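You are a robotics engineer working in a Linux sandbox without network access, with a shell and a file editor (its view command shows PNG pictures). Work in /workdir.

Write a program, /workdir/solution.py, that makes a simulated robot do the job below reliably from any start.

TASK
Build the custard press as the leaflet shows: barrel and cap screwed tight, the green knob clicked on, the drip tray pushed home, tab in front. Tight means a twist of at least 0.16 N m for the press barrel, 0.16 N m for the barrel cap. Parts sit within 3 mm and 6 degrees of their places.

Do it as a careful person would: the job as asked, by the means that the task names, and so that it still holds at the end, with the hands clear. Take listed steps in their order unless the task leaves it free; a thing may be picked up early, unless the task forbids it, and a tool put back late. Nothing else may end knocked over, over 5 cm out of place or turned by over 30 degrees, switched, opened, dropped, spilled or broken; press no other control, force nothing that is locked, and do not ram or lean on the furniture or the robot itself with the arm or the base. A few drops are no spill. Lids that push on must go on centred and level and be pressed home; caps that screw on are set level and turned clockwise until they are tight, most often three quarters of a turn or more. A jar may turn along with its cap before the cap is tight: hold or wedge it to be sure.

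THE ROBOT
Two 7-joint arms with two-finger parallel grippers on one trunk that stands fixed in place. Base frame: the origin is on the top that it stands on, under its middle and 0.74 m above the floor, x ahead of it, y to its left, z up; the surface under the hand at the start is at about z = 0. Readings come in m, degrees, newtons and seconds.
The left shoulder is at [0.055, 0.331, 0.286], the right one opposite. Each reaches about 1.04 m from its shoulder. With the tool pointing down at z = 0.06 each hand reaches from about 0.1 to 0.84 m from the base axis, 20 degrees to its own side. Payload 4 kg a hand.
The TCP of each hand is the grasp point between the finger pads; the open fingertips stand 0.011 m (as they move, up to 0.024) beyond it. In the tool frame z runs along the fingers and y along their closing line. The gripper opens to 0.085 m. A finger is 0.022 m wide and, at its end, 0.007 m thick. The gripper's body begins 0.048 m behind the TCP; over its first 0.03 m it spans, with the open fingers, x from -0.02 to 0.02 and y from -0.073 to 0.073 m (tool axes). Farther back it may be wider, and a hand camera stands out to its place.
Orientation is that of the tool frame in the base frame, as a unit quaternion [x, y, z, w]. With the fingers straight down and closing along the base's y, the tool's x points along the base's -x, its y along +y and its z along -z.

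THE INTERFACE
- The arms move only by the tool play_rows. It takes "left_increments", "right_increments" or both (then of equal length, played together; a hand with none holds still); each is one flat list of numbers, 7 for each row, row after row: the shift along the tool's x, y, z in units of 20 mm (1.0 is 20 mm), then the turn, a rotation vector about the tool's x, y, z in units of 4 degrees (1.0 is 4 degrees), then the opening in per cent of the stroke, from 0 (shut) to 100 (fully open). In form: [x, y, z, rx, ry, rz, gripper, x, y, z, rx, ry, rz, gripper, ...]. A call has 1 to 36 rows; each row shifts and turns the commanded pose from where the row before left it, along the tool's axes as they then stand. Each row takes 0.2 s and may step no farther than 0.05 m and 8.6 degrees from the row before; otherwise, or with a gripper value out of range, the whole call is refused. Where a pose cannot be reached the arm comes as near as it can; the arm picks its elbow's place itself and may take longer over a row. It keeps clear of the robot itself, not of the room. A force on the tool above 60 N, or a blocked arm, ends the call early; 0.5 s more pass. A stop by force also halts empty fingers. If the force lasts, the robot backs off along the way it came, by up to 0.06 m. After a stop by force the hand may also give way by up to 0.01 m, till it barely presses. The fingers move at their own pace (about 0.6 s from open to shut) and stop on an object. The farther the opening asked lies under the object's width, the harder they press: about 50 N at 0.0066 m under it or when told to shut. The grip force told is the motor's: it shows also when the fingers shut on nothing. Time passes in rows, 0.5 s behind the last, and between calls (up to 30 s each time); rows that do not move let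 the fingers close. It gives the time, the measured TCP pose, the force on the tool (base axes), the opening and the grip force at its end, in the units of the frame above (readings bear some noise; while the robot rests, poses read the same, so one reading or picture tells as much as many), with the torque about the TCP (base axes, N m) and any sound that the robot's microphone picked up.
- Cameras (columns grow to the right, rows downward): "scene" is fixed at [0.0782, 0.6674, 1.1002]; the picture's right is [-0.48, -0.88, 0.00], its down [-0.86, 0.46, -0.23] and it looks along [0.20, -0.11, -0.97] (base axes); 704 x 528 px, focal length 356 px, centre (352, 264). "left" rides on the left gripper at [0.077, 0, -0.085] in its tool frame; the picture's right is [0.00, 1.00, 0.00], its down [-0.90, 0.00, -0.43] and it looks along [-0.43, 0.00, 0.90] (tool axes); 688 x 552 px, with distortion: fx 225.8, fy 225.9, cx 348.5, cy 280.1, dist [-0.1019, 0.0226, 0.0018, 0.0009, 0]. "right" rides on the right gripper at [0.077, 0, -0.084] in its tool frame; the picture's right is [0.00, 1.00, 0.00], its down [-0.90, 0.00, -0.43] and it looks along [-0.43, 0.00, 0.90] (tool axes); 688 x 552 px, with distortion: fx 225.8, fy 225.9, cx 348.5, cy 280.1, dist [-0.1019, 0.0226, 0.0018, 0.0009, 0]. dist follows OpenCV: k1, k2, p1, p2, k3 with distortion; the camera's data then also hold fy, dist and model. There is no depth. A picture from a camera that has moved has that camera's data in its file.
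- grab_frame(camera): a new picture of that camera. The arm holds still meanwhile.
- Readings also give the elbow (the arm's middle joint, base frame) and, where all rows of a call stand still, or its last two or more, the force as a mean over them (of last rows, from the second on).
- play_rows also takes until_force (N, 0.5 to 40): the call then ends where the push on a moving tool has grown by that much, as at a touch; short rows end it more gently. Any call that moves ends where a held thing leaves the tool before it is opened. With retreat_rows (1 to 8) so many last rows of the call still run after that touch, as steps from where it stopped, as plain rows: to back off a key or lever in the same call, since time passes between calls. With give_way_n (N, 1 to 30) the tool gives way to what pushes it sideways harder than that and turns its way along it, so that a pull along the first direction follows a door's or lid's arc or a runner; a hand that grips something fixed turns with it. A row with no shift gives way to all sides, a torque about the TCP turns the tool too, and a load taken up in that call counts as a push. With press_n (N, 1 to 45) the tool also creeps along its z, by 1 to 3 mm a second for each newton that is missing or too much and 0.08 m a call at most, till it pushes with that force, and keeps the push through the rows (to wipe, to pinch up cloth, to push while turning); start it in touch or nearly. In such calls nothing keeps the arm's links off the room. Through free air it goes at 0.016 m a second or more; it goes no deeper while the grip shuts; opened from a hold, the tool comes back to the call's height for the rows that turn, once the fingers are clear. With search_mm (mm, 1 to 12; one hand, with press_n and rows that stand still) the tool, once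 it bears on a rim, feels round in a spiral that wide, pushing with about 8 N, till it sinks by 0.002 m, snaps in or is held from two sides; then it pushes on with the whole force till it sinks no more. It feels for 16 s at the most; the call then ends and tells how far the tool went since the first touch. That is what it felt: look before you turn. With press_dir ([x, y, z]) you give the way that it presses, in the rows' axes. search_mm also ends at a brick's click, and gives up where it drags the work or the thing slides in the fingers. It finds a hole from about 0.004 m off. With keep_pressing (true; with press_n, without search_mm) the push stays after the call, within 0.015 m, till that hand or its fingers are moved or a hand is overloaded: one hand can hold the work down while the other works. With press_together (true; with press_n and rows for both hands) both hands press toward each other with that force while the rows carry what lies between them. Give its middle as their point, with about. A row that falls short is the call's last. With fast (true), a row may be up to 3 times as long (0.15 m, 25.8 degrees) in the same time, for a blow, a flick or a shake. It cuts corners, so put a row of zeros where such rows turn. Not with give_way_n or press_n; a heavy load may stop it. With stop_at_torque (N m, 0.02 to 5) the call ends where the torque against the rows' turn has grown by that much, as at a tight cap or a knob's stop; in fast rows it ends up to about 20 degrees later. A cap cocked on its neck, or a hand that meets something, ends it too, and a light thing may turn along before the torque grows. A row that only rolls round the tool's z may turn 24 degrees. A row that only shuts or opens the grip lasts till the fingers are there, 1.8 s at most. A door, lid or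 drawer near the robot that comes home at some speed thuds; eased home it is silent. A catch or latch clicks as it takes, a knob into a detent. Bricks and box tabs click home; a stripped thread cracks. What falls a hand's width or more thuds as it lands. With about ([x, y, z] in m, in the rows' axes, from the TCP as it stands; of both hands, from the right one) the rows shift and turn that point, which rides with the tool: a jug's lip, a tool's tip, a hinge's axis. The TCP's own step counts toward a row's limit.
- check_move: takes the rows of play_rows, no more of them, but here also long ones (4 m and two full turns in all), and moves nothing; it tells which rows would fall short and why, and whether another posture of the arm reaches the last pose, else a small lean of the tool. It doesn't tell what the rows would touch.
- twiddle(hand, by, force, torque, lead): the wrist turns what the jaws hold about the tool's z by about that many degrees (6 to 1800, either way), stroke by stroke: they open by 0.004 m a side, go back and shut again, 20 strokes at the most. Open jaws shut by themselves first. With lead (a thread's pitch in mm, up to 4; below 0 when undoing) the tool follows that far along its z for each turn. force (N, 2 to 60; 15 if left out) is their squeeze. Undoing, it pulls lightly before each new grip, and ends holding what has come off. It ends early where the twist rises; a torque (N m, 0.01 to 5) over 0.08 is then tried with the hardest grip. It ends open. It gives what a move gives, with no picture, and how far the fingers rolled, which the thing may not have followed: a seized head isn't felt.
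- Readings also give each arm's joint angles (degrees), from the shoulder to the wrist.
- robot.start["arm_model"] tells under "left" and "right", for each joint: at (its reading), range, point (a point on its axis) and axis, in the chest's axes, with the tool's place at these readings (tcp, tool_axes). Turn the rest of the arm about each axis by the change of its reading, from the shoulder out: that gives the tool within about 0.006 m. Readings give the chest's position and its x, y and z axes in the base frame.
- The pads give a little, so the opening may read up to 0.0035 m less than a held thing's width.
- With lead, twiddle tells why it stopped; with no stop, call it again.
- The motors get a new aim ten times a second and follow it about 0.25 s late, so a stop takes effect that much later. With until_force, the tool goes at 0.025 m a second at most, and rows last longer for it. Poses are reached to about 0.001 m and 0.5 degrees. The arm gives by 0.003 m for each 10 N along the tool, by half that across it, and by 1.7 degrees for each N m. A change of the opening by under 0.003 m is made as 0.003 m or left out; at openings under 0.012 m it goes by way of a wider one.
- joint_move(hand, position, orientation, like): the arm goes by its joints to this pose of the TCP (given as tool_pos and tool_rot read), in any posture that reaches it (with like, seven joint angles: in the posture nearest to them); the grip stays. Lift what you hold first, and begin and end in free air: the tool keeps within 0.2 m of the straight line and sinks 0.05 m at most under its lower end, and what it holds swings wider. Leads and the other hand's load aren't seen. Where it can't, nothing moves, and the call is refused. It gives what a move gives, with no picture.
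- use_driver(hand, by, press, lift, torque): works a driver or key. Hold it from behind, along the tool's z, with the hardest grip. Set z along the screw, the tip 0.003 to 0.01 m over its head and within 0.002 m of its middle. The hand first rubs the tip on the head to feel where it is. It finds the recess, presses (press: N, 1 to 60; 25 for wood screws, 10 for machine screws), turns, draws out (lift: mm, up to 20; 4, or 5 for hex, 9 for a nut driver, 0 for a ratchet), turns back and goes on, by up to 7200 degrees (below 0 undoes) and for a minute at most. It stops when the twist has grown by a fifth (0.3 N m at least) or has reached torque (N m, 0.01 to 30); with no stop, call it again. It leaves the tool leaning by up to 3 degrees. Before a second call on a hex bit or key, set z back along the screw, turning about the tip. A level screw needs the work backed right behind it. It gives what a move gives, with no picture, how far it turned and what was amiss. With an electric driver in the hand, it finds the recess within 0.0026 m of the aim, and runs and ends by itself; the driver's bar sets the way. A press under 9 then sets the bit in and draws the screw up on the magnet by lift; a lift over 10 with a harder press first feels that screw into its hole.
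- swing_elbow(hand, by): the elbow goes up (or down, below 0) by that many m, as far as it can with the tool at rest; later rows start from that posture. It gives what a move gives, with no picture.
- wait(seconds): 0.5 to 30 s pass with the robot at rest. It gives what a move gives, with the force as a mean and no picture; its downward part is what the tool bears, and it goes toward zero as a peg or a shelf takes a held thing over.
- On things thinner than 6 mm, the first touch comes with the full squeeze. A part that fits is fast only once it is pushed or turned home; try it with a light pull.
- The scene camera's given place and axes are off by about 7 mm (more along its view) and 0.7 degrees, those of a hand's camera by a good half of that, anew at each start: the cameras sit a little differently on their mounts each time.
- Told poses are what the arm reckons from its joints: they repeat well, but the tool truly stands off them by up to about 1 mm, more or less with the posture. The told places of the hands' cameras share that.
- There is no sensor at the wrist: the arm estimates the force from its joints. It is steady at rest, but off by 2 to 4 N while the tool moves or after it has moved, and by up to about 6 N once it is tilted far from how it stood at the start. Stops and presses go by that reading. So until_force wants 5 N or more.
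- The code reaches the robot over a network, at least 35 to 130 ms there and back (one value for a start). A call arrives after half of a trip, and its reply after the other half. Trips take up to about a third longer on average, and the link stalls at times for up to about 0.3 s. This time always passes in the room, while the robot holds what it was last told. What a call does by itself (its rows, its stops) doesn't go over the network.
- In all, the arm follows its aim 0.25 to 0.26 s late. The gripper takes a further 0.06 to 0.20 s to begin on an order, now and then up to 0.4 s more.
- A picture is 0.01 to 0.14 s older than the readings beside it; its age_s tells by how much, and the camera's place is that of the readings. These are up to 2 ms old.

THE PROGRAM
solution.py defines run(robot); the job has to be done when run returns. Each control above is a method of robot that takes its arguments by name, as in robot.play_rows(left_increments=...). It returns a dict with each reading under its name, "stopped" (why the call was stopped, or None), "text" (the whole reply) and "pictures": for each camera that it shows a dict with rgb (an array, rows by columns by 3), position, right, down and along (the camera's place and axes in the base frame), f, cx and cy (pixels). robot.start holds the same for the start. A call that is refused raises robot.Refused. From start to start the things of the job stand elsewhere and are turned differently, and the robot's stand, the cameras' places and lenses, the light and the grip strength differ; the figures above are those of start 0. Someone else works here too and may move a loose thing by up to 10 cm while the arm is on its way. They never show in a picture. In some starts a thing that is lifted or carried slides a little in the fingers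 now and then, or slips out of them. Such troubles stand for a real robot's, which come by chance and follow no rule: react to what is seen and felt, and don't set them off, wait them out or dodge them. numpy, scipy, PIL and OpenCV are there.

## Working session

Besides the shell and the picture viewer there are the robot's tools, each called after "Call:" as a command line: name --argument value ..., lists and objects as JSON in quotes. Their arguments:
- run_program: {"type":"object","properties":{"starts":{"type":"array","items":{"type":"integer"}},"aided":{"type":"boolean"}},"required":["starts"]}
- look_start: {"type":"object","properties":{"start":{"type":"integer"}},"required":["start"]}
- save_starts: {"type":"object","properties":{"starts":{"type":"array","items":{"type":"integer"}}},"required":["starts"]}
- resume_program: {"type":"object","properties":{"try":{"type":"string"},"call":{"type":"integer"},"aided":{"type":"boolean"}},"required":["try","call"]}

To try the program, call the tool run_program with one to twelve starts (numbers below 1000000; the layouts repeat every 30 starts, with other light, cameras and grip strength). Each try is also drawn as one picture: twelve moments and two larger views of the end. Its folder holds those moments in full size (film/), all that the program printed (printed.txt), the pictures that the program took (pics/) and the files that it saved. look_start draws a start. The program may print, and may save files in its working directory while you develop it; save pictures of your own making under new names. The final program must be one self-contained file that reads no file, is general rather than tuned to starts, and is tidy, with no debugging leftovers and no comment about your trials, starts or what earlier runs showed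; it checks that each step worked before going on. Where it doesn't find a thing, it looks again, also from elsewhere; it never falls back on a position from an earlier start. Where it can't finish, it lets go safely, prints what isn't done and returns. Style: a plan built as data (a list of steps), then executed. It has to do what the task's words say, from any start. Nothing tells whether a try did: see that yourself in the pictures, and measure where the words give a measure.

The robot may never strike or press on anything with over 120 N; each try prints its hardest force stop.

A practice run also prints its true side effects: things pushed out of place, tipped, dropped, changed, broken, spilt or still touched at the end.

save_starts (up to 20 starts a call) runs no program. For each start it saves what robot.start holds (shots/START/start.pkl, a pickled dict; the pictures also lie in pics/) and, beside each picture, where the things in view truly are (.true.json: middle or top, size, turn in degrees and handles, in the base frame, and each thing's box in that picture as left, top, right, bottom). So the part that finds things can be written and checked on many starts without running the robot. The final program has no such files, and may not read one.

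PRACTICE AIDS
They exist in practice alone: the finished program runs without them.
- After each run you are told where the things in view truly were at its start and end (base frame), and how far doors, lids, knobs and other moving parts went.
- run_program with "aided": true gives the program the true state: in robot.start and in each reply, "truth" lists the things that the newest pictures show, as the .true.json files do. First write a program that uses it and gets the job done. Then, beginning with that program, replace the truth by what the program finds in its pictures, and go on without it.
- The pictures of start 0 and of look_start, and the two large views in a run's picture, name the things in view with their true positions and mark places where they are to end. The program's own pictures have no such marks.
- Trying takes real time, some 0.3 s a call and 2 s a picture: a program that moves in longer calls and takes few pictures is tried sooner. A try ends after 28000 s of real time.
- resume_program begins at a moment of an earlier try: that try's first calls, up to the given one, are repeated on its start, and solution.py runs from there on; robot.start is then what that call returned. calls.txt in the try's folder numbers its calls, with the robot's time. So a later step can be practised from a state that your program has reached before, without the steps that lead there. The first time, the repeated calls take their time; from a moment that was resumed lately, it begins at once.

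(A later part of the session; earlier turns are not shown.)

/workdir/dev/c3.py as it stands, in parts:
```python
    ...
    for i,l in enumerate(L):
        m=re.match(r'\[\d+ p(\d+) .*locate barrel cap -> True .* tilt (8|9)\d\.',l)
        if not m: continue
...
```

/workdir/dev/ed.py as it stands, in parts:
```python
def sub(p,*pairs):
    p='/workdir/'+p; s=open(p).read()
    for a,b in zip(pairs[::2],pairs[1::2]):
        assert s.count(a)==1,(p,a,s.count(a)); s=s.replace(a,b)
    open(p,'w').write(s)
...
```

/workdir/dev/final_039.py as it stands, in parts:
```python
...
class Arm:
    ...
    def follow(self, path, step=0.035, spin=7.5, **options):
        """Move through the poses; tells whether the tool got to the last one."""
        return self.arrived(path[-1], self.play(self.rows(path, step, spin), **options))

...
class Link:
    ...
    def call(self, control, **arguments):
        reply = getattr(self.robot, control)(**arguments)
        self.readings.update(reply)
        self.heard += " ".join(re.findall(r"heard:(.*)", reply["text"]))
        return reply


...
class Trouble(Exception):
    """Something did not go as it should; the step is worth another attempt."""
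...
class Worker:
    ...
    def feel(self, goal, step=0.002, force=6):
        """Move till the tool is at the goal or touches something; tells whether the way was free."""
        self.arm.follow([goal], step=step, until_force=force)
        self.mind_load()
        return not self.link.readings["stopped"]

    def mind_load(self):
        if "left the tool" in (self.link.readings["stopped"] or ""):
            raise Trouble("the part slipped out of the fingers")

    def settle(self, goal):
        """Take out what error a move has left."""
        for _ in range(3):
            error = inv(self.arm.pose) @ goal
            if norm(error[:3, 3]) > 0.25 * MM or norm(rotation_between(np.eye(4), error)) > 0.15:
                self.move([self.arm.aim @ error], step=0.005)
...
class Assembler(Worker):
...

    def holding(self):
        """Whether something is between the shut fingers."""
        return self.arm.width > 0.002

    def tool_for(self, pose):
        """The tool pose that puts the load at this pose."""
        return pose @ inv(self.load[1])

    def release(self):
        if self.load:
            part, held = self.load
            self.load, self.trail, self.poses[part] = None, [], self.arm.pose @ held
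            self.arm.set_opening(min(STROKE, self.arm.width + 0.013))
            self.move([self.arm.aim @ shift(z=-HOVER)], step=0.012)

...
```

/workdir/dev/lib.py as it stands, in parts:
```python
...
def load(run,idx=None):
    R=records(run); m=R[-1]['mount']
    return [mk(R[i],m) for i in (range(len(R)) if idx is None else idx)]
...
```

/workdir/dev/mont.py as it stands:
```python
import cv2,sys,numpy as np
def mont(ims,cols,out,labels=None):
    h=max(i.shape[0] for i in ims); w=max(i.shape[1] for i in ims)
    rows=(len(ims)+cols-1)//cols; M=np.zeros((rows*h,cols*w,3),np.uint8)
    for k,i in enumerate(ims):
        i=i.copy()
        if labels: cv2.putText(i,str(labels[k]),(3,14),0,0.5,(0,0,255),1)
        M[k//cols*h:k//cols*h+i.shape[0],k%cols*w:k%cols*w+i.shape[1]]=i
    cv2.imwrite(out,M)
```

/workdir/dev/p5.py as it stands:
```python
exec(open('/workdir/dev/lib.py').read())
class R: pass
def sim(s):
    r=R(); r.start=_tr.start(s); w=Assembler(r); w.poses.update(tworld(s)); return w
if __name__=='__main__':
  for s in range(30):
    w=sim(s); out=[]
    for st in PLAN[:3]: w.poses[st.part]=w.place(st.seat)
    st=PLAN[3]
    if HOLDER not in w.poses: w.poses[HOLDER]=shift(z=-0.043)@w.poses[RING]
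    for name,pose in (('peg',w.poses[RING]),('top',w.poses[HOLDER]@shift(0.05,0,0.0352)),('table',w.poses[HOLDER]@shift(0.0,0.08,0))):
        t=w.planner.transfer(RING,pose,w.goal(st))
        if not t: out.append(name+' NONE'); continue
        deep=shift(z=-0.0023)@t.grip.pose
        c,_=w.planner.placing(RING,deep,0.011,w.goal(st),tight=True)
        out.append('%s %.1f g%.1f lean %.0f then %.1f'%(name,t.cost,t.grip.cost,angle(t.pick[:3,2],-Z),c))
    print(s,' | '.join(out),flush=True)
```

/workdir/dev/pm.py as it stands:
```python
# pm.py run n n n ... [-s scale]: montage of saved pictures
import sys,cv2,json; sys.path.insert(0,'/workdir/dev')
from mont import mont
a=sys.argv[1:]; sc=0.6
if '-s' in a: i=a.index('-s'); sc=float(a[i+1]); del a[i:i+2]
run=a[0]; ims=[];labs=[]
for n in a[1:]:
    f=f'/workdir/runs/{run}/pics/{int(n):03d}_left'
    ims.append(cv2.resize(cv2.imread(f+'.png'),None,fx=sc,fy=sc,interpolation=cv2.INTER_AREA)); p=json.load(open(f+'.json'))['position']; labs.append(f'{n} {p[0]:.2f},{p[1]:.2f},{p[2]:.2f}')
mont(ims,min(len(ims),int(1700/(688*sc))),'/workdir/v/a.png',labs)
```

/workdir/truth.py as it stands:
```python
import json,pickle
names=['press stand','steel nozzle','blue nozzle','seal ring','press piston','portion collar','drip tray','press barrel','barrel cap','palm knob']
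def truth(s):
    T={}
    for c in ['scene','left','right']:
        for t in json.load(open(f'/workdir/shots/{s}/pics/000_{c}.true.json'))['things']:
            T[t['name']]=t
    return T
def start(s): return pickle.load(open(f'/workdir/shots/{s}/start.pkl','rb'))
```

View /workdir/v/a.png

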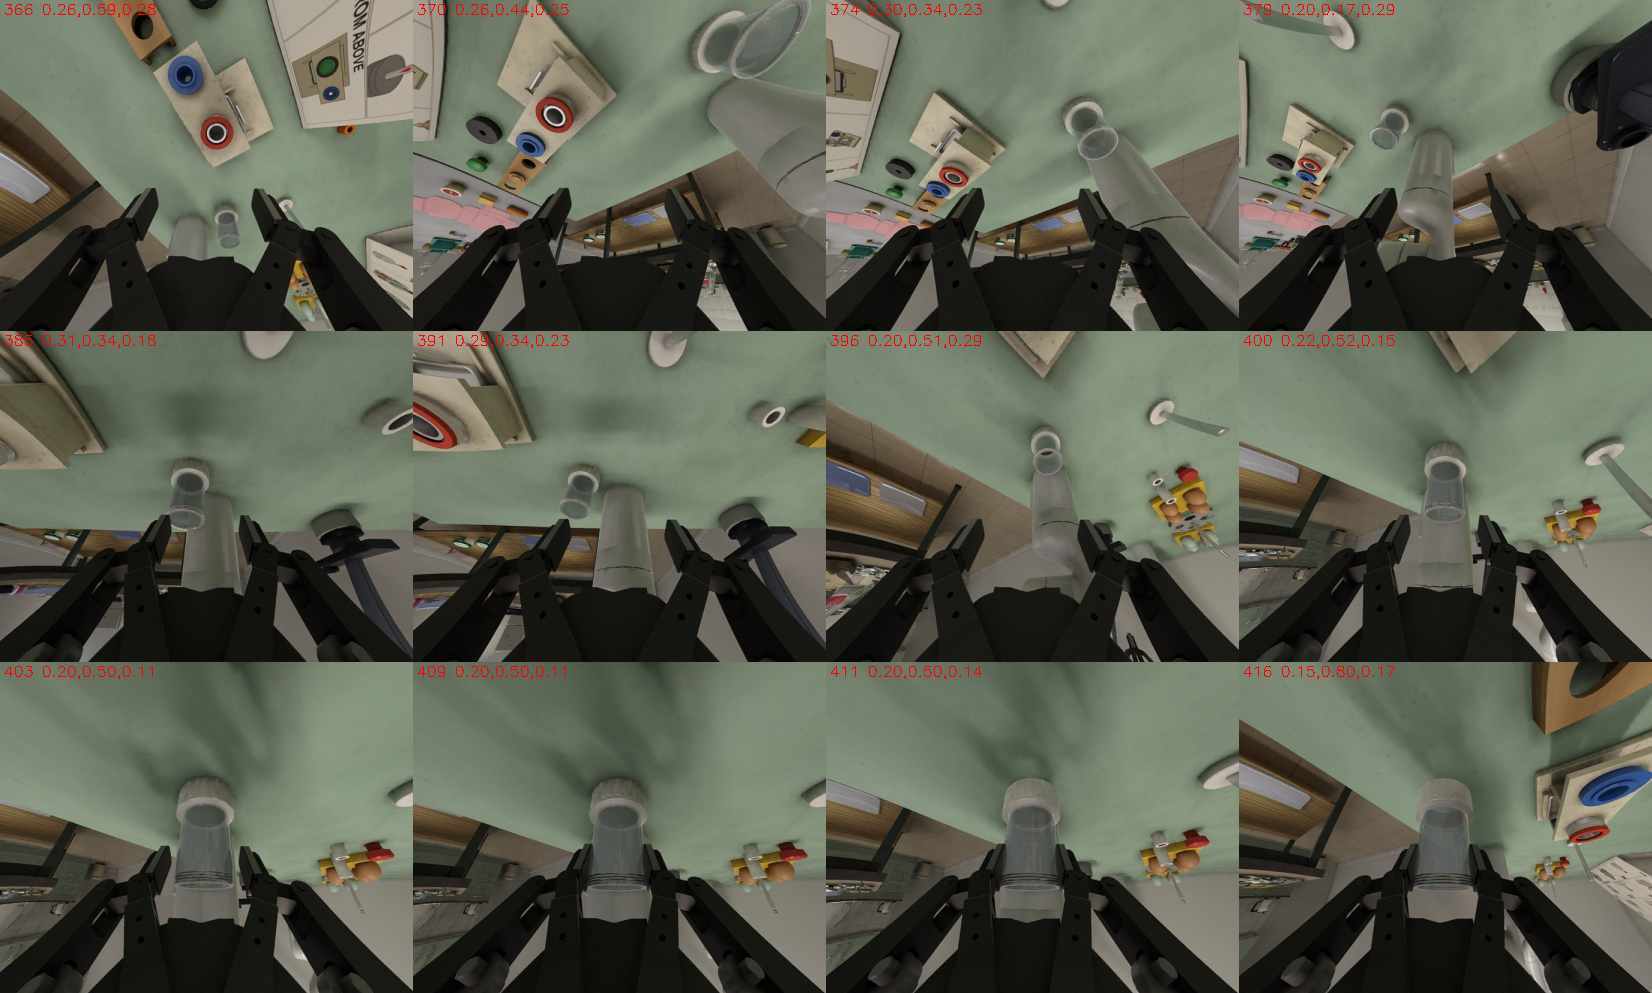

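```bash
cd /workdir && python dev/pm.py 039_start148 416 422 432 436 440 444 448 481 485 489 494 500; cat runs/039_start148/printed.txt
```

```text
Trouble: stopped (left hand): the held thing left the tool; the commanded pose is now the measured one.
Trouble: the barrel is no longer where it was.
Trouble: the part slipped out of the fingers.
Trouble: the barrel is no longer where it was.
Trouble: the barrel is no longer where it was.
Trouble: the arm fell short.
Trouble: the barrel is no longer where it was.
Not done: barrel screwed tight; piston in the barrel; cap screwed tight; collar on the rod; knob clicked on.
```

View /workdir/v/a.png

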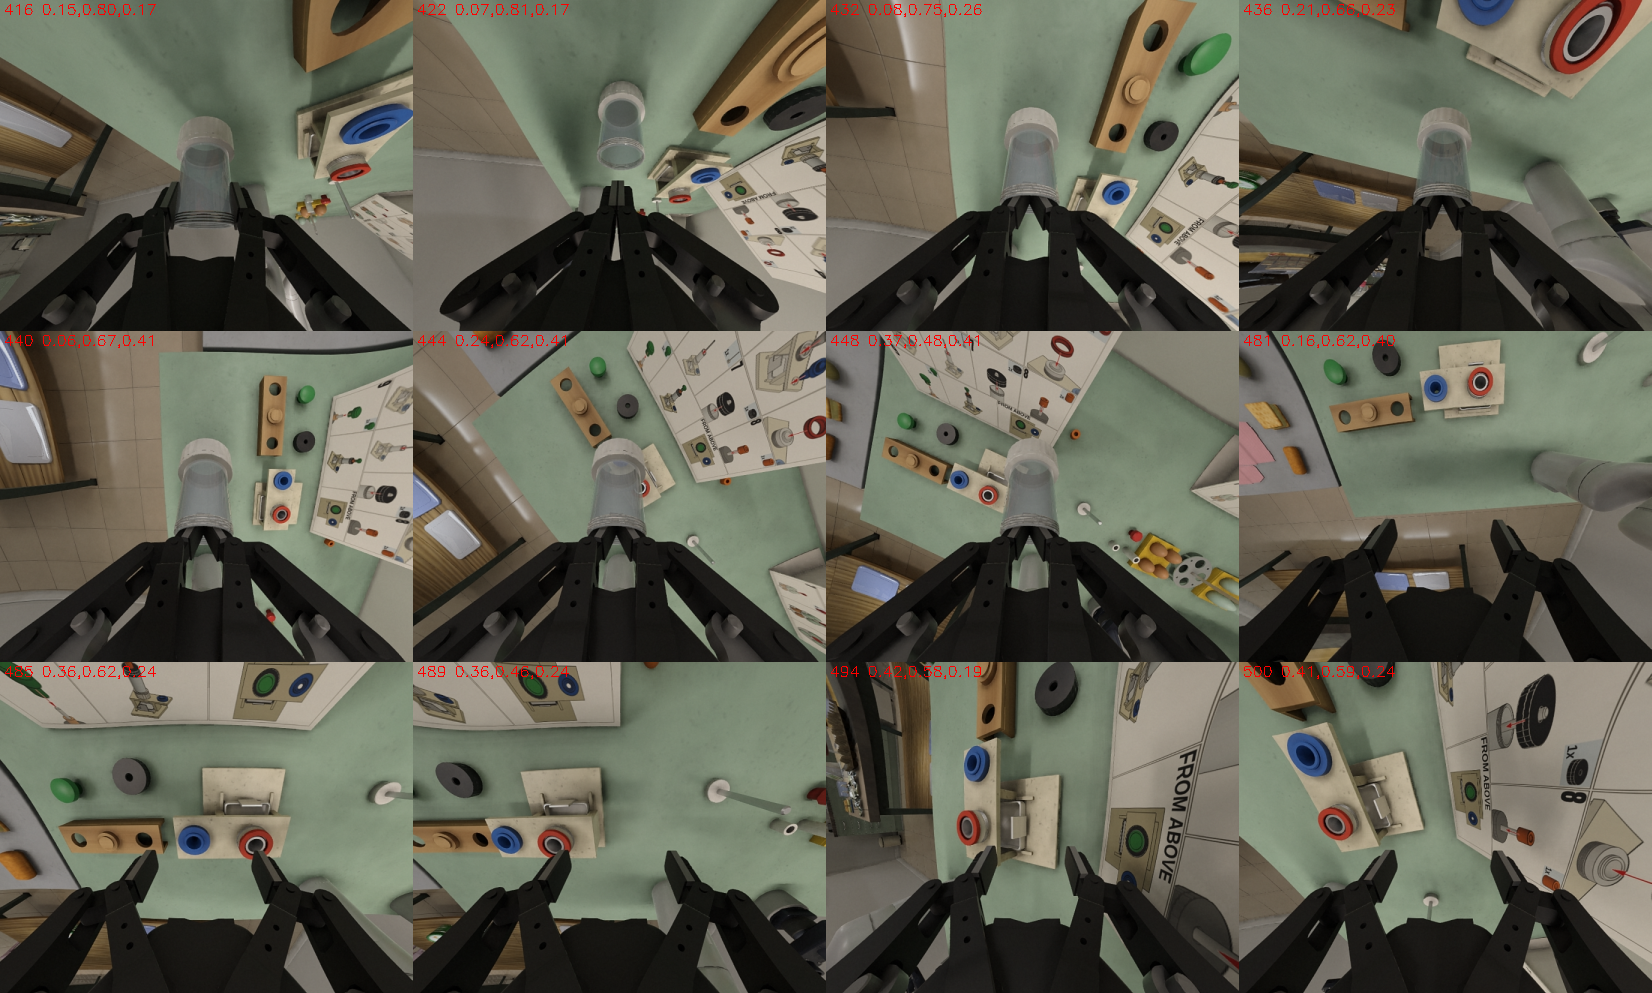

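```bash
cd /workdir && ls runs/039_start120/pics | grep png | sed 's/_left.png//' | tail -40 | tr '\n' ' '; L=$(ls runs/039_start120/pics | grep left.png | sed 's/_left.png//' | tail -16 | head -9 | tr '\n' ' '); python dev/pm.py 039_start120 $L -s 0.8; cat dev/tw.py; cat dev/p9.py | head -60
```

```text
445 447 460 464 468 472 477 480 485 488 492 494 509 513 517 522 526 529 534 536 541 543 555 559 564 568 572 575 580 583 591 595 601 606 612 616 623 627 633 637 import sys; sys.path.insert(0,'/workdir')
import truth as _tr
TN={STAND:'press stand',STEEL_NOZZLE:'steel nozzle',BLUE_NOZZLE:'blue nozzle',RING:'seal ring',PISTON:'press piston',COLLAR:'portion collar',TRAY:'drip tray',BARREL:'press barrel',CAP:'barrel cap',KNOB:'palm knob',HOLDER:'nozzle holder',LEAFLET:'custard press leaflet'}
def tpose(part,t):
    c=np.array(t['centre']); P=frame(c)@turn(Z,t['yaw'])
    if t['tilt']>20: P=P@turn(Y,t['tilt'])
    off={STAND:(0.027,-0.025,0.037),TRAY:(0,-0.0015,0.018),LEAFLET:(0,0,0.133)}.get(part,(0,0,t['size'][2]/2))
    return P@frame(-np.array(off))
def tworld(s):
    T=_tr.truth(s%30)
    return {p:tpose(p,T[n]) for p,n in TN.items() if n in T}
_EXTRA={0:{LEAFLET:(0.613,0.549,-90)},1:{LEAFLET:(0.579,0.413,-91)},14:{LEAFLET:(0.55,0.362,-94)},25:{LEAFLET:(0.633,0.6,-90)},28:{LEAFLET:(0.512,0.666,-91)},12:{LEAFLET:(0.574,0.598,-90)},21:{STEEL_NOZZLE:(0.063,0.451,0)}}
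_tw=tworld
def tworld(s): return {**{p:shift(x,y)@turn(Z,a) for p,(x,y,a) in _EXTRA.get(s%30,{}).items()},**_tw(s)}
exec(open('/workdir/dev/p5.py').read().split("if __name__")[0])
def scene(run):
    s=int(run.split('start')[1]); w=sim(s%30); R=records(run); w.poses.clear()
    w.poses.update({BYNAME[n]:T for n,T in R[15]['poses'].items()})
    V=[mk(r,R[15]['mount']) for r in R[:10]]
    w.planner.clutter=Clutter(Field(V,*TABLE_AREA),w.solids()); return w
def chain(w,st):
    out=[]; part=st.part
    for _ in range(4):
        t=time.time(); direct=w.planner.transfer(part,w.poses[part],w.goal(st))
        so=None if direct and direct.cost<7 else w.planner.stopover(part,w.goal(st))
        if direct and not (so and so.cost+3<direct.cost): return True,out+['direct %.1f l%.0f/%.0f'%(direct.cost,angle(direct.pick[:3,2],-Z),angle(direct.grip.pose[:3,2],-Z))]
        if not so: return False,out+['NONE %.0fs'%(time.time()-t)]
        out.append('to t%.0f c%.1f l%.0f w%.0f %.0fs'%(angle(so.target[:3,2],Z),so.cost,angle(so.pick[:3,2],-Z),so.grip.width*1000,time.time()-t)); w.poses[part]=so.target if abs(angle(so.target[:3,2],Z)-82)>1 else frame(carry(so.target,part.shape.middle)*[1,1,0])@turn(Z,heading(so.target[:3,2]))@part.resting(part.tilts[1])
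    return False,out
if __name__=='__main__':
  for run in sys.argv[1:]:
    rng=np.random.default_rng(int(run.split('start')[1])); w0=scene(run); base=dict(w0.poses)
    for k,tilt in ((8,180),(8,64),(6,180),(6,90),(1,180),(4,180),(4,95),(5,98),(7,90)):
        st=PLAN[k]; w=w0; w.poses.clear(); w.poses.update(base)
        for s2 in PLAN[:k]: w.poses[s2.part]=w.place(s2.seat)
        for _ in range(200):
            p=(base[st.part]if rng.random()<0.5 else base[STAND])[:3,3]*[1,1,0]+np.r_[rng.normal(0,0.08,2),0]
            T=frame(p)@turn(Z,rng.uniform(0,360))@st.part.resting(tilt); pts=carry(T,st.part.shape.skin)[None]
            if w.planner.room(pts,0.0,(st.part,))[0]>0.002 and w.planner.clutter.depth(pts,np.zeros(pts.shape[1]))[0]<0.004: break
        w.poses[st.part]=T; ok,out=chain(w,st)
        print(run,st.part.name,tilt,(p*1000).round(),'gap %.0f'%(1000*w.planner.room(pts,0.0,(st.part,))[0]),'OK' if ok else 'FAIL',' | '.join(out),flush=True)
```

View /workdir/v/a.png

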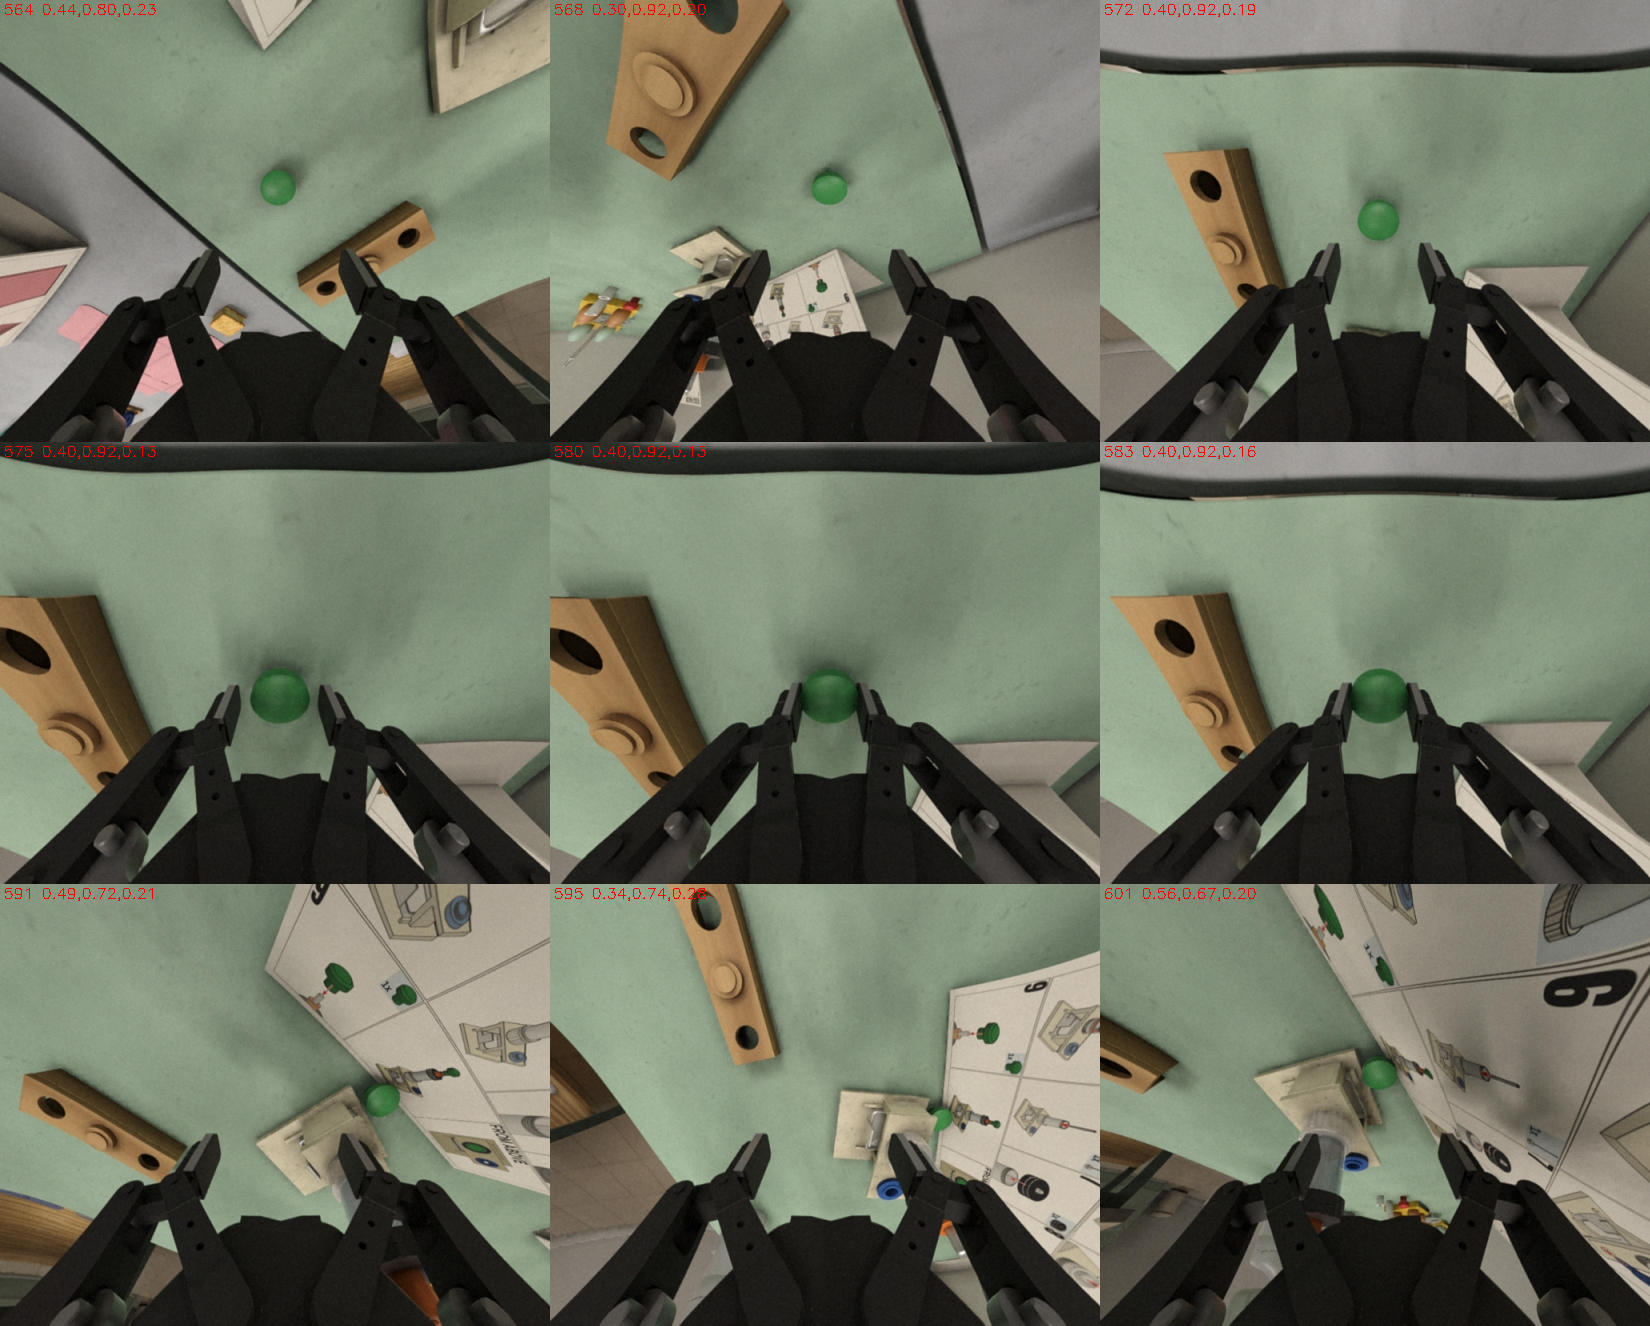

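```bash
cd /workdir && cat dev/ed.py dev/p5.py; ls runs | tail -40 | tr '\n' ' '; nproc; cat dev/x7.py; cat dev/trace.py
```

```text
def sub(p,*pairs):
    p='/workdir/'+p; s=open(p).read()
    for a,b in zip(pairs[::2],pairs[1::2]):
        assert s.count(a)==1,(p,a,s.count(a)); s=s.replace(a,b)
    open(p,'w').write(s)
def cut(p,a,b,new):
    p='/workdir/'+p; s=open(p).read(); assert s.count(a)==1,(a,s.count(a)); i=s.index(a); j=s.index(b,i) if b else len(s); open(p,'w').write(s[:i]+new+s[j:])
V,A,PL,W,PN,PT,TR='src/40_vision.py','src/50_arm.py','src/60_planner.py','src/70_worker.py','src/80_plan.py','src/30_parts.py','dev/trace.py'
exec(open('/workdir/dev/lib.py').read())
class R: pass
def sim(s):
    r=R(); r.start=_tr.start(s); w=Assembler(r); w.poses.update(tworld(s)); return w
if __name__=='__main__':
  for s in range(30):
    w=sim(s); out=[]
    for st in PLAN[:3]: w.poses[st.part]=w.place(st.seat)
    st=PLAN[3]
    if HOLDER not in w.poses: w.poses[HOLDER]=shift(z=-0.043)@w.poses[RING]
    for name,pose in (('peg',w.poses[RING]),('top',w.poses[HOLDER]@shift(0.05,0,0.0352)),('table',w.poses[HOLDER]@shift(0.0,0.08,0))):
        t=w.planner.transfer(RING,pose,w.goal(st))
        if not t: out.append(name+' NONE'); continue
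        deep=shift(z=-0.0023)@t.grip.pose
        c,_=w.planner.placing(RING,deep,0.011,w.goal(st),tight=True)
        out.append('%s %.1f g%.1f lean %.0f then %.1f'%(name,t.cost,t.grip.cost,angle(t.pick[:3,2],-Z),c))
    print(s,' | '.join(out),flush=True)
036_start54 036_start55 036_start56 036_start58 037_start101 037_start104 037_start108 037_start111 037_start119 037_start91 037_start93 037_start94 037_start95 037_start97 037_start98 037_start99 038_start100 038_start101 038_start102 038_start103 038_start105 038_start107 038_start113 038_start114 038_start117 038_start90 038_start95 038_start96 039_start120 039_start123 039_start124 039_start129 039_start131 039_start134 039_start136 039_start139 039_start142 039_start146 039_start148 039_start149 2
def _mess5(self):
    rng = np.random.default_rng(int(abs(self.poses[STAND][0, 3]) * 1e5))
    parts = [KNOB, CAP, STEEL_NOZZLE, BLUE_NOZZLE, BARREL, COLLAR, PISTON]
    for i in rng.choice(7, 2, replace=False, p=[.28, .28, .12, .12, .08, .06, .06]):
        part = parts[i]
        try:
            self.find(part)
            for tilt in (90,) if part in (COLLAR, PISTON) else (86, 150):
                t = None
                for spot in self.planner.free_spots(part, self.poses[part][:3, 3], 5):
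                    t = self.planner.transfer(part, self.poses[part], on_table(resting_at(spot, part, tilt)[::2]))
                    if t: break
                _log('MESS', part.name, tilt, t and (round(float(t.cost), 1), _ab(part, t.target)))
                if not t: break
                self.relocate(part, t._replace(target=shift(z=-LEEWAY) @ t.target)); _log('MESSED', part.name, _ab(part, self.poses[part]))
        except Trouble as e:
            _log('MESS trouble', e); self.recover()
_stock = Worker.take_stock
def _mess(self):
    _stock(self)
    rng = np.random.default_rng(int(abs(self.poses[STAND][0, 3]) * 1e5))
    if min(norm(carry(self.poses[STAND], [0.027, -0.025, 0])[:2] - p) for p in np.array([(0.406, 0.182), (0.405, 0.139)])) > 0.006: return _mess5(self)
    try:
        if rng.random() < 0.5:
            _log('MESS room', self.make_room([TRAY, BARREL, COLLAR][rng.integers(3)])); return
        part = CAP
        self.find(part)
        for tilt in (86, 150):
            t = None
            for spot in self.planner.free_spots(part, self.poses[part][:3, 3], 5):
                t = self.planner.transfer(part, self.poses[part], on_table(resting_at(spot, part, tilt)[::2]))
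                if t: break
            _log('MESS', part.name, tilt, t and (round(float(t.cost), 1), _ab(part, t.target)))
            if not t: break
            self.relocate(part, t._replace(target=shift(z=-LEEWAY) @ t.target)); _log('MESSED', part.name, _ab(part, self.poses[part]))
    except Trouble as e:
        _log('MESS trouble', e); self.recover()
Assembler.take_stock = _mess
# dev tracing: wraps methods, logs to log.txt, dumps view meta
import resource, os, time, pickle, functools
np.set_printoptions(precision=1, suppress=True, linewidth=200)
cv2.setNumThreads(1)
_J = open('joints.txt', 'w', buffering=1); _F = open('log.txt', 'w', buffering=1); _S = dict(n=0, d=0, w=None, pics=0, last=None)
def _log(*a):
    w = _S['w']; print('[%d p%d %.0fs c%.0f]' % (_S['n'], _S['pics'], w.link.readings['time'] if w else 0, time.process_time()), ' ' * _S['d'], *a, file=_F)
def _rel(T):
    w = _S['w']; U = inv(w.poses[STAND]) @ T if STAND in w.poses else T
    return '%s tilt %.1f' % (U[:3, 3] * 1000, angle(U[:3, 2], Z))
def _ab(p, T): return '%s tilt %.1f yaw %.0f' % (T[:3, 3] * 1000, angle(T[:3, 2], Z), heading(T[:3, 0]))
def _wrap(cls, name, after=None, before=None, quiet=False):
    f = getattr(cls, name)
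    @functools.wraps(f)
    def g(self, *a, **k):
        if isinstance(self, Worker): _S['w'] = self
        tag = ' '.join(x.name if isinstance(x, Part) else x.part.name if hasattr(x, 'way') else '' for x in a).strip()
        pre = before(self, *a, **k) if before else None
        if not quiet: _log(name, tag); _S['d'] += 1
        try: r = f(self, *a, **k)
        except Trouble as e:
            if not quiet or after: _log('!!', name, e)
            raise
        finally:
            if not quiet: _S['d'] -= 1
        if after:
            t = after(self, r, pre, *a, **k)
            if t: _log(name, tag, '->', t)
        return r
    setattr(cls, name, g)
_call = Link.call
def _counted(self, control, **k):
    _S['n'] += 1
    try: r = _call(self, control, **k)
    except self.robot.Refused as e: _log('!! REFUSED', control, e, np.array(k.get('like', []))); raise
    if control != 'grab_frame':
        print(_S['n'], control, np.round(r['left_joint angles']).astype(int), np.array(r['left_tool_pos']) * 1000, 'w %.1f' % (r['left_gripper_width'] * 1000), 'F', np.array(r['left_ft_force']), np.round(r['right_joint angles']).astype(int) if _S['n'] < 4 else '', file=_J)
        t = [l for l in r['text'].split('\n') if l and not l.startswith(('left_', 'right_', 'chest', 'time', 'left joints', 'hardest press', 'stops so far'))]
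        if t: _log('  .', control, {a: b for a, b in k.items() if 'incr' not in a and a not in ('press_dir', 'position', 'orientation', 'like', 'hand')}, t, 'F', np.array(r['left_ft_force']))
    return r
Link.call = _counted
_fit = fit
_FITS = []
def fit(part, *a, **k):
    r = _fit(part, *a, **k); _FITS.append((part, r)); del _FITS[:-60]; return r
_meta = open('views.pkl', 'wb')
def _look(s, v, pre):
    _S['pics'] += 1
    pickle.dump(dict(n=_S['n'], pic={**s.link.readings['pictures']['left'], 'rgb': cv2.imencode('.png', v.rgb)[1]}, tool=v.tool, width=v.width, table=v.table, mount=s.mount,
                     poses={p.name: T for p, T in s.poses.items()}, seated=[p.name for p in s.seated], load=s.load and (s.load[0].name, s.load[1]), truth=s.link.readings.get('truth')), _meta); _meta.flush()
_wrap(Worker, 'look', _look, quiet=True)
for n in ('take_stock', 'survey', 'find', 'refresh'): _wrap(Worker, n)
for n in ('assemble', 'pick', 'set_down', 'push_home', 'centre_ring', 'screw_tight', 'click_on', 'recover', 'press_from_above'): _wrap(Assembler, n)
_wrap(Worker, 'calibrate', lambda s, r, p, st, v: 'q %.2f mount %s %s stand %s' % (st.quality, s.mount[:3, 3] * 1000, rotation_between(inv(s.arm.pose) @ camera_pose(s.link.readings['pictures']['left']), s.mount) * 10, _ab(STAND, st.pose)), quiet=True)
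_wrap(Worker, 'sightings', lambda s, r, p, part, f: ' | '.join('%.2f %s' % (x.quality, _ab(part, x.pose)) for x in r[:2]) + ' next ' + str([round(float(x.quality), 2) for x in r[2:5]]), quiet=True)
_wrap(Worker, 'locate', lambda s, r, p, part, *a: '%s %s' % (r, _ab(part, s.poses[part]) if r else ''), quiet=True)
_wrap(Worker, 'confirm', lambda s, r, p, part, v, **k: '%s q %.2f moved %s' % (r, max(_FITS[-1][1].quality, 0), (s.poses[part] - p)[:2, 3] * 1000) if not r or _FITS[-1][1].quality < 0.5 or norm((s.poses[part] - p)[:2, 3]) > 0.0009 else None, lambda s, part, v, **k: s.poses[part], quiet=True)
_TN = {'stand':'press stand','piston':'press piston','collar':'portion collar','barrel':'press barrel','knob':'palm knob'}
def _true(part):
    t = _S['w'].link.readings.get('truth') or []
    t = t.get('things', []) if isinstance(t, dict) else t
    return next((x for x in t if x['name'] == _TN.get(part.name, part.name)), None)
def _insp(s, r, p, v):
    part = s.load[0]; T = s.load[1]; t = _true(part)
    d = '%s p%.1f' % ((carry(T, part.shape.middle) - carry(p, part.shape.middle)) * 1000, rotation_between(np.eye(4), T @ inv(p))[1])
    err = '' if not t else 'ERR %s tilt %s' % ((carry(T, part.shape.middle) - carry(inv(v.tool), t['centre'])) * 1000, t['tilt'])
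    return 'q %s took %s at %s %s' % (' '.join('%.2f' % x[1].quality for x in _FITS[1:3]), d, _rel(v.tool @ T), err)
def _pre(s, v): _FITS.clear(); return s.load[1]
_wrap(Assembler, 'inspect', _insp, _pre, quiet=True)
_wrap(Assembler, 'grasp', lambda s, r, p, part, t: 'cost %.1f lean %.0f/%.0f w %.1f held %s' % (t.cost, angle(t.pick[:3, 2], -Z), angle(t.grip.pose[:3, 2], -Z), s.arm.width * 1000, s.load[1][:3, 3] * 1000), quiet=True)
_wrap(Assembler, 'insert', lambda s, r, p, st: _rel(s.arm.pose @ s.load[1]))
_wrap(Arm, 'press', lambda s, r, p, *a, **k: _rel(s.pose @ _S['w'].load[1]) if _S['w'].load else None, quiet=True)
_chk = Assembler.check
def _check(s, step):
    try: _chk(s, step)
    finally: _log('check', step.part.name, *['q %.2f %s' % (x.quality, _rel(x.pose)) for _, x in _FITS[-2:]], 'MB', resource.getrusage(0).ru_maxrss // 1024)
Assembler.check = _check
```

```bash
cd /workdir && cp -r src dev/src_ctx11_a
python - <<'E'
exec(open('/workdir/dev/ed.py').read())
sub(W,
'''        """Move till the tool is at the goal or touches something; tells whether the way was free."""
        self.arm.follow([goal], step=step, until_force=force)
        self.mind_load()
        return not self.link.readings["stopped"]

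    def mind_load(self):
        if "left the tool" in (self.link.readings["stopped"] or ""):
            raise Trouble("the part slipped out of the fingers")
''','''        """Move till the tool is at the goal or touches something; tells whether the way was free."""
        self.mind_load()
        self.arm.follow([goal], step=step, until_force=force)
        self.mind_load()
        return not self.link.readings["stopped"]

    def holding(self):
        """Whether something is between the shut fingers."""
        return self.arm.width > 0.002

    def mind_load(self):
        if self.load and ("left the tool" in (self.link.readings["stopped"] or "") or not self.holding()):
            raise Trouble(f"the {self.load[0].name} slipped out of the fingers")
''',
'''    def holding(self):
        """Whether something is between the shut fingers."""
        return self.arm.width > 0.002

    def tool_for''','''    def tool_for''',
'''        if self.load:
            part = self.load[0]
            with contextlib.suppress(Trouble):
''','''        if self.load:
            part = self.load[0]
            self.link.call("wait", seconds=1.5)
            with contextlib.suppress(Trouble):
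''')
E
grep -rn "left the tool" runs/03[5-8]*/log.txt | head -20 | cut -c1-200
```

```text
runs/035_start38/log.txt:75:[239 p47 420s c97]      . joint_move {} ['stopped (left hand): the held thing left the tool; the commanded pose is now the measured one'] F [ 0.8 -3.4  2.3]
runs/035_start38/log.txt:76:[239 p47 420s c97]    !! insert stopped (left hand): the held thing left the tool; the commanded pose is now the measured one
runs/035_start38/log.txt:77:[239 p47 420s c97]   !! assemble stopped (left hand): the held thing left the tool; the commanded pose is now the measured one
runs/035_start40/log.txt:34:[104 p22 225s c72]    . play_rows {} ['stopped in row 7 (left hand): the held thing left the tool; the commanded pose is now the measured one'] F [1.3 1.4 1.3]
runs/035_start40/log.txt:35:[104 p22 225s c72]  MESS trouble stopped in row 7 (left hand): the held thing left the tool; the commanded pose is now the measured one
runs/035_start40/log.txt:123:[415 p83 712s c120]      . joint_move {} ['stopped (left hand): the held thing left the tool; the commanded pose is now the measured one'] F [ 0.4 -0.8 -0.3]
runs/035_start40/log.txt:124:[415 p83 712s c120]    !! insert stopped (left hand): the held thing left the tool; the commanded pose is now the measured one
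runs/035_start40/log.txt:125:[415 p83 712s c120]   !! assemble stopped (left hand): the held thing left the tool; the commanded pose is now the measured one
runs/035_start42/log.txt:67:[198 p42 391s c121]      . joint_move {} ['stopped (left hand): the held thing left the tool; the commanded pose is now the measured one'] F [-1.4 -0.2  0.4]
runs/035_start42/log.txt:68:[198 p42 391s c121]    !! insert stopped (left hand): the held thing left the tool; the commanded pose is now the measured one
runs/035_start42/log.txt:69:[198 p42 391s c121]   !! assemble stopped (left hand): the held thing left the tool; the commanded pose is now the measured one
runs/035_start43/log.txt:67:[203 p42 389s c119]      . play_rows {} ['stopped in row 1 (left hand): the held thing left the tool; the commanded pose is now the measured one'] F [ 1.3 -1.8 -1.3]
runs/035_start43/log.txt:68:[203 p42 389s c119]    !! insert stopped in row 1 (left hand): the held thing left the tool; the commanded pose is now the measured one
runs/035_start43/log.txt:69:[203 p42 389s c119]   !! assemble stopped in row 1 (left hand): the held thing left the tool; the commanded pose is now the measured one
runs/035_start43/log.txt:77:[228 p47 428s c124]      . play_rows {} ['stopped in row 6 (left hand): the held thing left the tool; the commanded pose is now the measured one'] F [ 0.4 -0.6 -1.8]
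runs/035_start43/log.txt:78:[228 p47 428s c124]    !! pick stopped in row 6 (left hand): the held thing left the tool; the commanded pose is now the measured one
runs/035_start43/log.txt:79:[228 p47 428s c124]   !! assemble stopped in row 6 (left hand): the held thing left the tool; the commanded pose is now the measured one
runs/035_start45/log.txt:84:[221 p44 399s c88]      . joint_move {} ['stopped (left hand): the held thing left the tool; the commanded pose is now the measured one'] F [0.2 0.4 1.5]
runs/035_start45/log.txt:85:[221 p44 399s c88]    !! insert stopped (left hand): the held thing left the tool; the commanded pose is now the measured one
runs/035_start45/log.txt:86:[221 p44 399s c88]   !! assemble stopped (left hand): the held thing left the tool; the commanded pose is now the measured one
```

```bash
cd /workdir && for f in $(grep -l "left the tool" runs/03[2-8]*/log.txt); do d=$(dirname $f); grep "  \. .*left the tool" $f | sed 's/^\[\([0-9]*\) .*/\1/' | while read n; do echo -n "$d $(awk -v n=$n '$1<=n' $d/joints.txt | tail -2 | sed 's/.*\] \[\(.*\)\] w \([0-9.]*\).*/\2/' | tr '\n' ' ') $(grep "^$n " $d/joints.txt | sed 's/.*\] \[\(.*\)\] w .*/\1/') "; awk -v n=$n -F'[[ ]' '$2<=n' $f | grep " pick [a-z]" | grep -v '!!' | tail -1 | sed 's/.*pick//' | tr '\n' ' '; awk -v n=$n -F'[[ ]' '$2>n' $f | grep "locate.*True" | head -1 | sed 's/.*locate//' ; done; done 2>/dev/null | cut -c1-170
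```

```text
runs/032_start62 58.9 0.0  441.3 252.  242.9  barrel cap  barrel cap -> True [670.6 105.8   0. ] tilt 0.0 yaw 0
runs/032_start66 41.6 0.0  492.6 224.4 178.8  knob  knob -> True [561.7 147.1  32. ] tilt 180.0 yaw 180
runs/032_start72 32.0 0.0  291.1 448.2  73.6  drip tray  drip tray -> True [328.1 444.2   0. ] tilt 0.0 yaw -91
runs/032_start72 46.4 24.0  157.6 760.7 106.6  steel nozzle  steel nozzle -> True [143.3 774.    6.8] tilt 58.0 yaw -50
runs/032_start73 47.2 0.0  222.3  73.4 163.4  barrel  barrel -> True [157.4  67.6   0. ] tilt 0.0 yaw -0
runs/032_start73 41.6 0.0  532.8 274.9 215.5  knob  knob -> True [390.1  87.9  10.8] tilt 64.0 yaw -100
runs/032_start83 9.9 0.0  233.  226.1 257.3  piston  piston -> True [200.6 167.5  22.2] tilt 98.0 yaw 83
runs/034_start83 32.0 0.0  233.9 126.  135.   drip tray  drip tray -> True [235.2 149.4   0. ] tilt 0.0 yaw -121
runs/034_start83 9.9 0.0  231.3 220.4 273.7  piston  piston -> True [188.8 192.2  22.2] tilt 98.0 yaw 41
runs/035_start38 46.9 0.0  395.6 649.8 110.9  steel nozzle  steel nozzle -> True [401.1 679.5   6.8] tilt 58.0 yaw 120
runs/035_start40 23.7 0.0  221.1 -68.2  40.2  collar  barrel -> True [192.2  69.6   0. ] tilt 0.0 yaw -0
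runs/035_start40 46.5 0.0  248.1 -78.8 140.4  barrel  barrel -> True [265.7 -15.7  32.2] tilt 95.0 yaw -112
runs/035_start42 46.4 0.0  150.5 770.9 107.7  steel nozzle  steel nozzle -> True [137.7 799.6   6.8] tilt 58.0 yaw 67
runs/035_start43 46.8 0.0  362.9 490.5  95.8  steel nozzle  steel nozzle -> True [371.9 501.7   6.8] tilt 58.0 yaw 56
runs/035_start43 46.8 20.8  391.3 531.   65.4  steel nozzle  steel nozzle -> True [374.9 507.5   6.8] tilt 58.0 yaw 58
runs/035_start45 46.1 0.0  388.4 167.6 145.7  steel nozzle  steel nozzle -> True [479.5 291.    6.8] tilt 58.0 yaw -36
runs/035_start45 23.5 0.0  321.3  79.4 229.2  collar  collar -> True [326.2  98.3   0. ] tilt 0.0 yaw 0
runs/035_start45 41.3 0.0  442.3 195.4 244.2  knob  knob -> True [445.2 193.   13. ] tilt 0.0 yaw -0
runs/036_start50 47.9 0.0  364.3 206.  181.7  barrel  barrel -> True [279.9 213.1  32.2] tilt 95.0 yaw -13
runs/037_start101 32.0 0.0  477.9 -37.  135.7  drip tray  drip tray -> True [446.9 -64.5   0. ] tilt 0.0 yaw 129
runs/037_start94 46.7 12.5  193.1 512.7  75.9  steel nozzle  drip tray -> True [187.6 381.1   0. ] tilt 0.0 yaw 124
runs/037_start94 41.4 0.0  441.7 626.2 172.6  knob  knob -> True [365.  572.4  32. ] tilt 180.0 yaw 180
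runs/037_start95 23.6 0.0  408.3 138.9 235.6  collar  collar -> True [614.3 665.2  11.8] tilt 90.0 yaw -142
runs/038_start100 32.0 0.0  128.7 126.6  67.7  drip tray  drip tray -> True [146.7  96.7   0. ] tilt 0.0 yaw -150
runs/038_start100 46.0 0.0  342.2 565.5 108.6  steel nozzle  steel nozzle -> True [360.  546.    6.8] tilt 58.0 yaw 132
runs/038_start100 46.3 26.0  337.7 571.3 106.3  steel nozzle  steel nozzle -> True [351.3 553.5   6.8] tilt 58.0 yaw 134
runs/038_start103 58.4 0.0  557.2 244.   76.9  barrel cap  drip tray -> True [272.   24.9   0. ] tilt 0.0 yaw -138
runs/038_start103 32.0 0.0  244.2  56.2 155.1  drip tray  drip tray -> True [272.9  23.5   0. ] tilt 0.0 yaw -137
runs/038_start103 32.0 0.0  245.   53.8 155.1  drip tray  drip tray -> True [274.7  17.7   0. ] tilt 0.0 yaw -135
runs/038_start107 58.8 0.0  497.1 287.8 248.   barrel cap  barrel cap -> True [329.7 370.9  29.3] tilt 90.0 yaw -123
runs/038_start107 56.8 42.8  542.5 243.4  54.2  barrel cap  barrel cap -> True [539.6 245.4   0. ] tilt 0.0 yaw -0
runs/038_start114 21.9 0.0  205.5 111.8 155.   drip tray  drip tray -> True [239.9  85.9   0. ] tilt 0.0 yaw -122
runs/038_start114 58.9 0.0  518.8 297.3 158.   barrel cap  barrel cap -> True [512.1 290.1  17.8] tilt 180.0 yaw 180
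runs/038_start114 24.0 0.0  343.   29.1 190.3  collar  collar -> True [257.5  64.3   0. ] tilt 0.0 yaw -0
```

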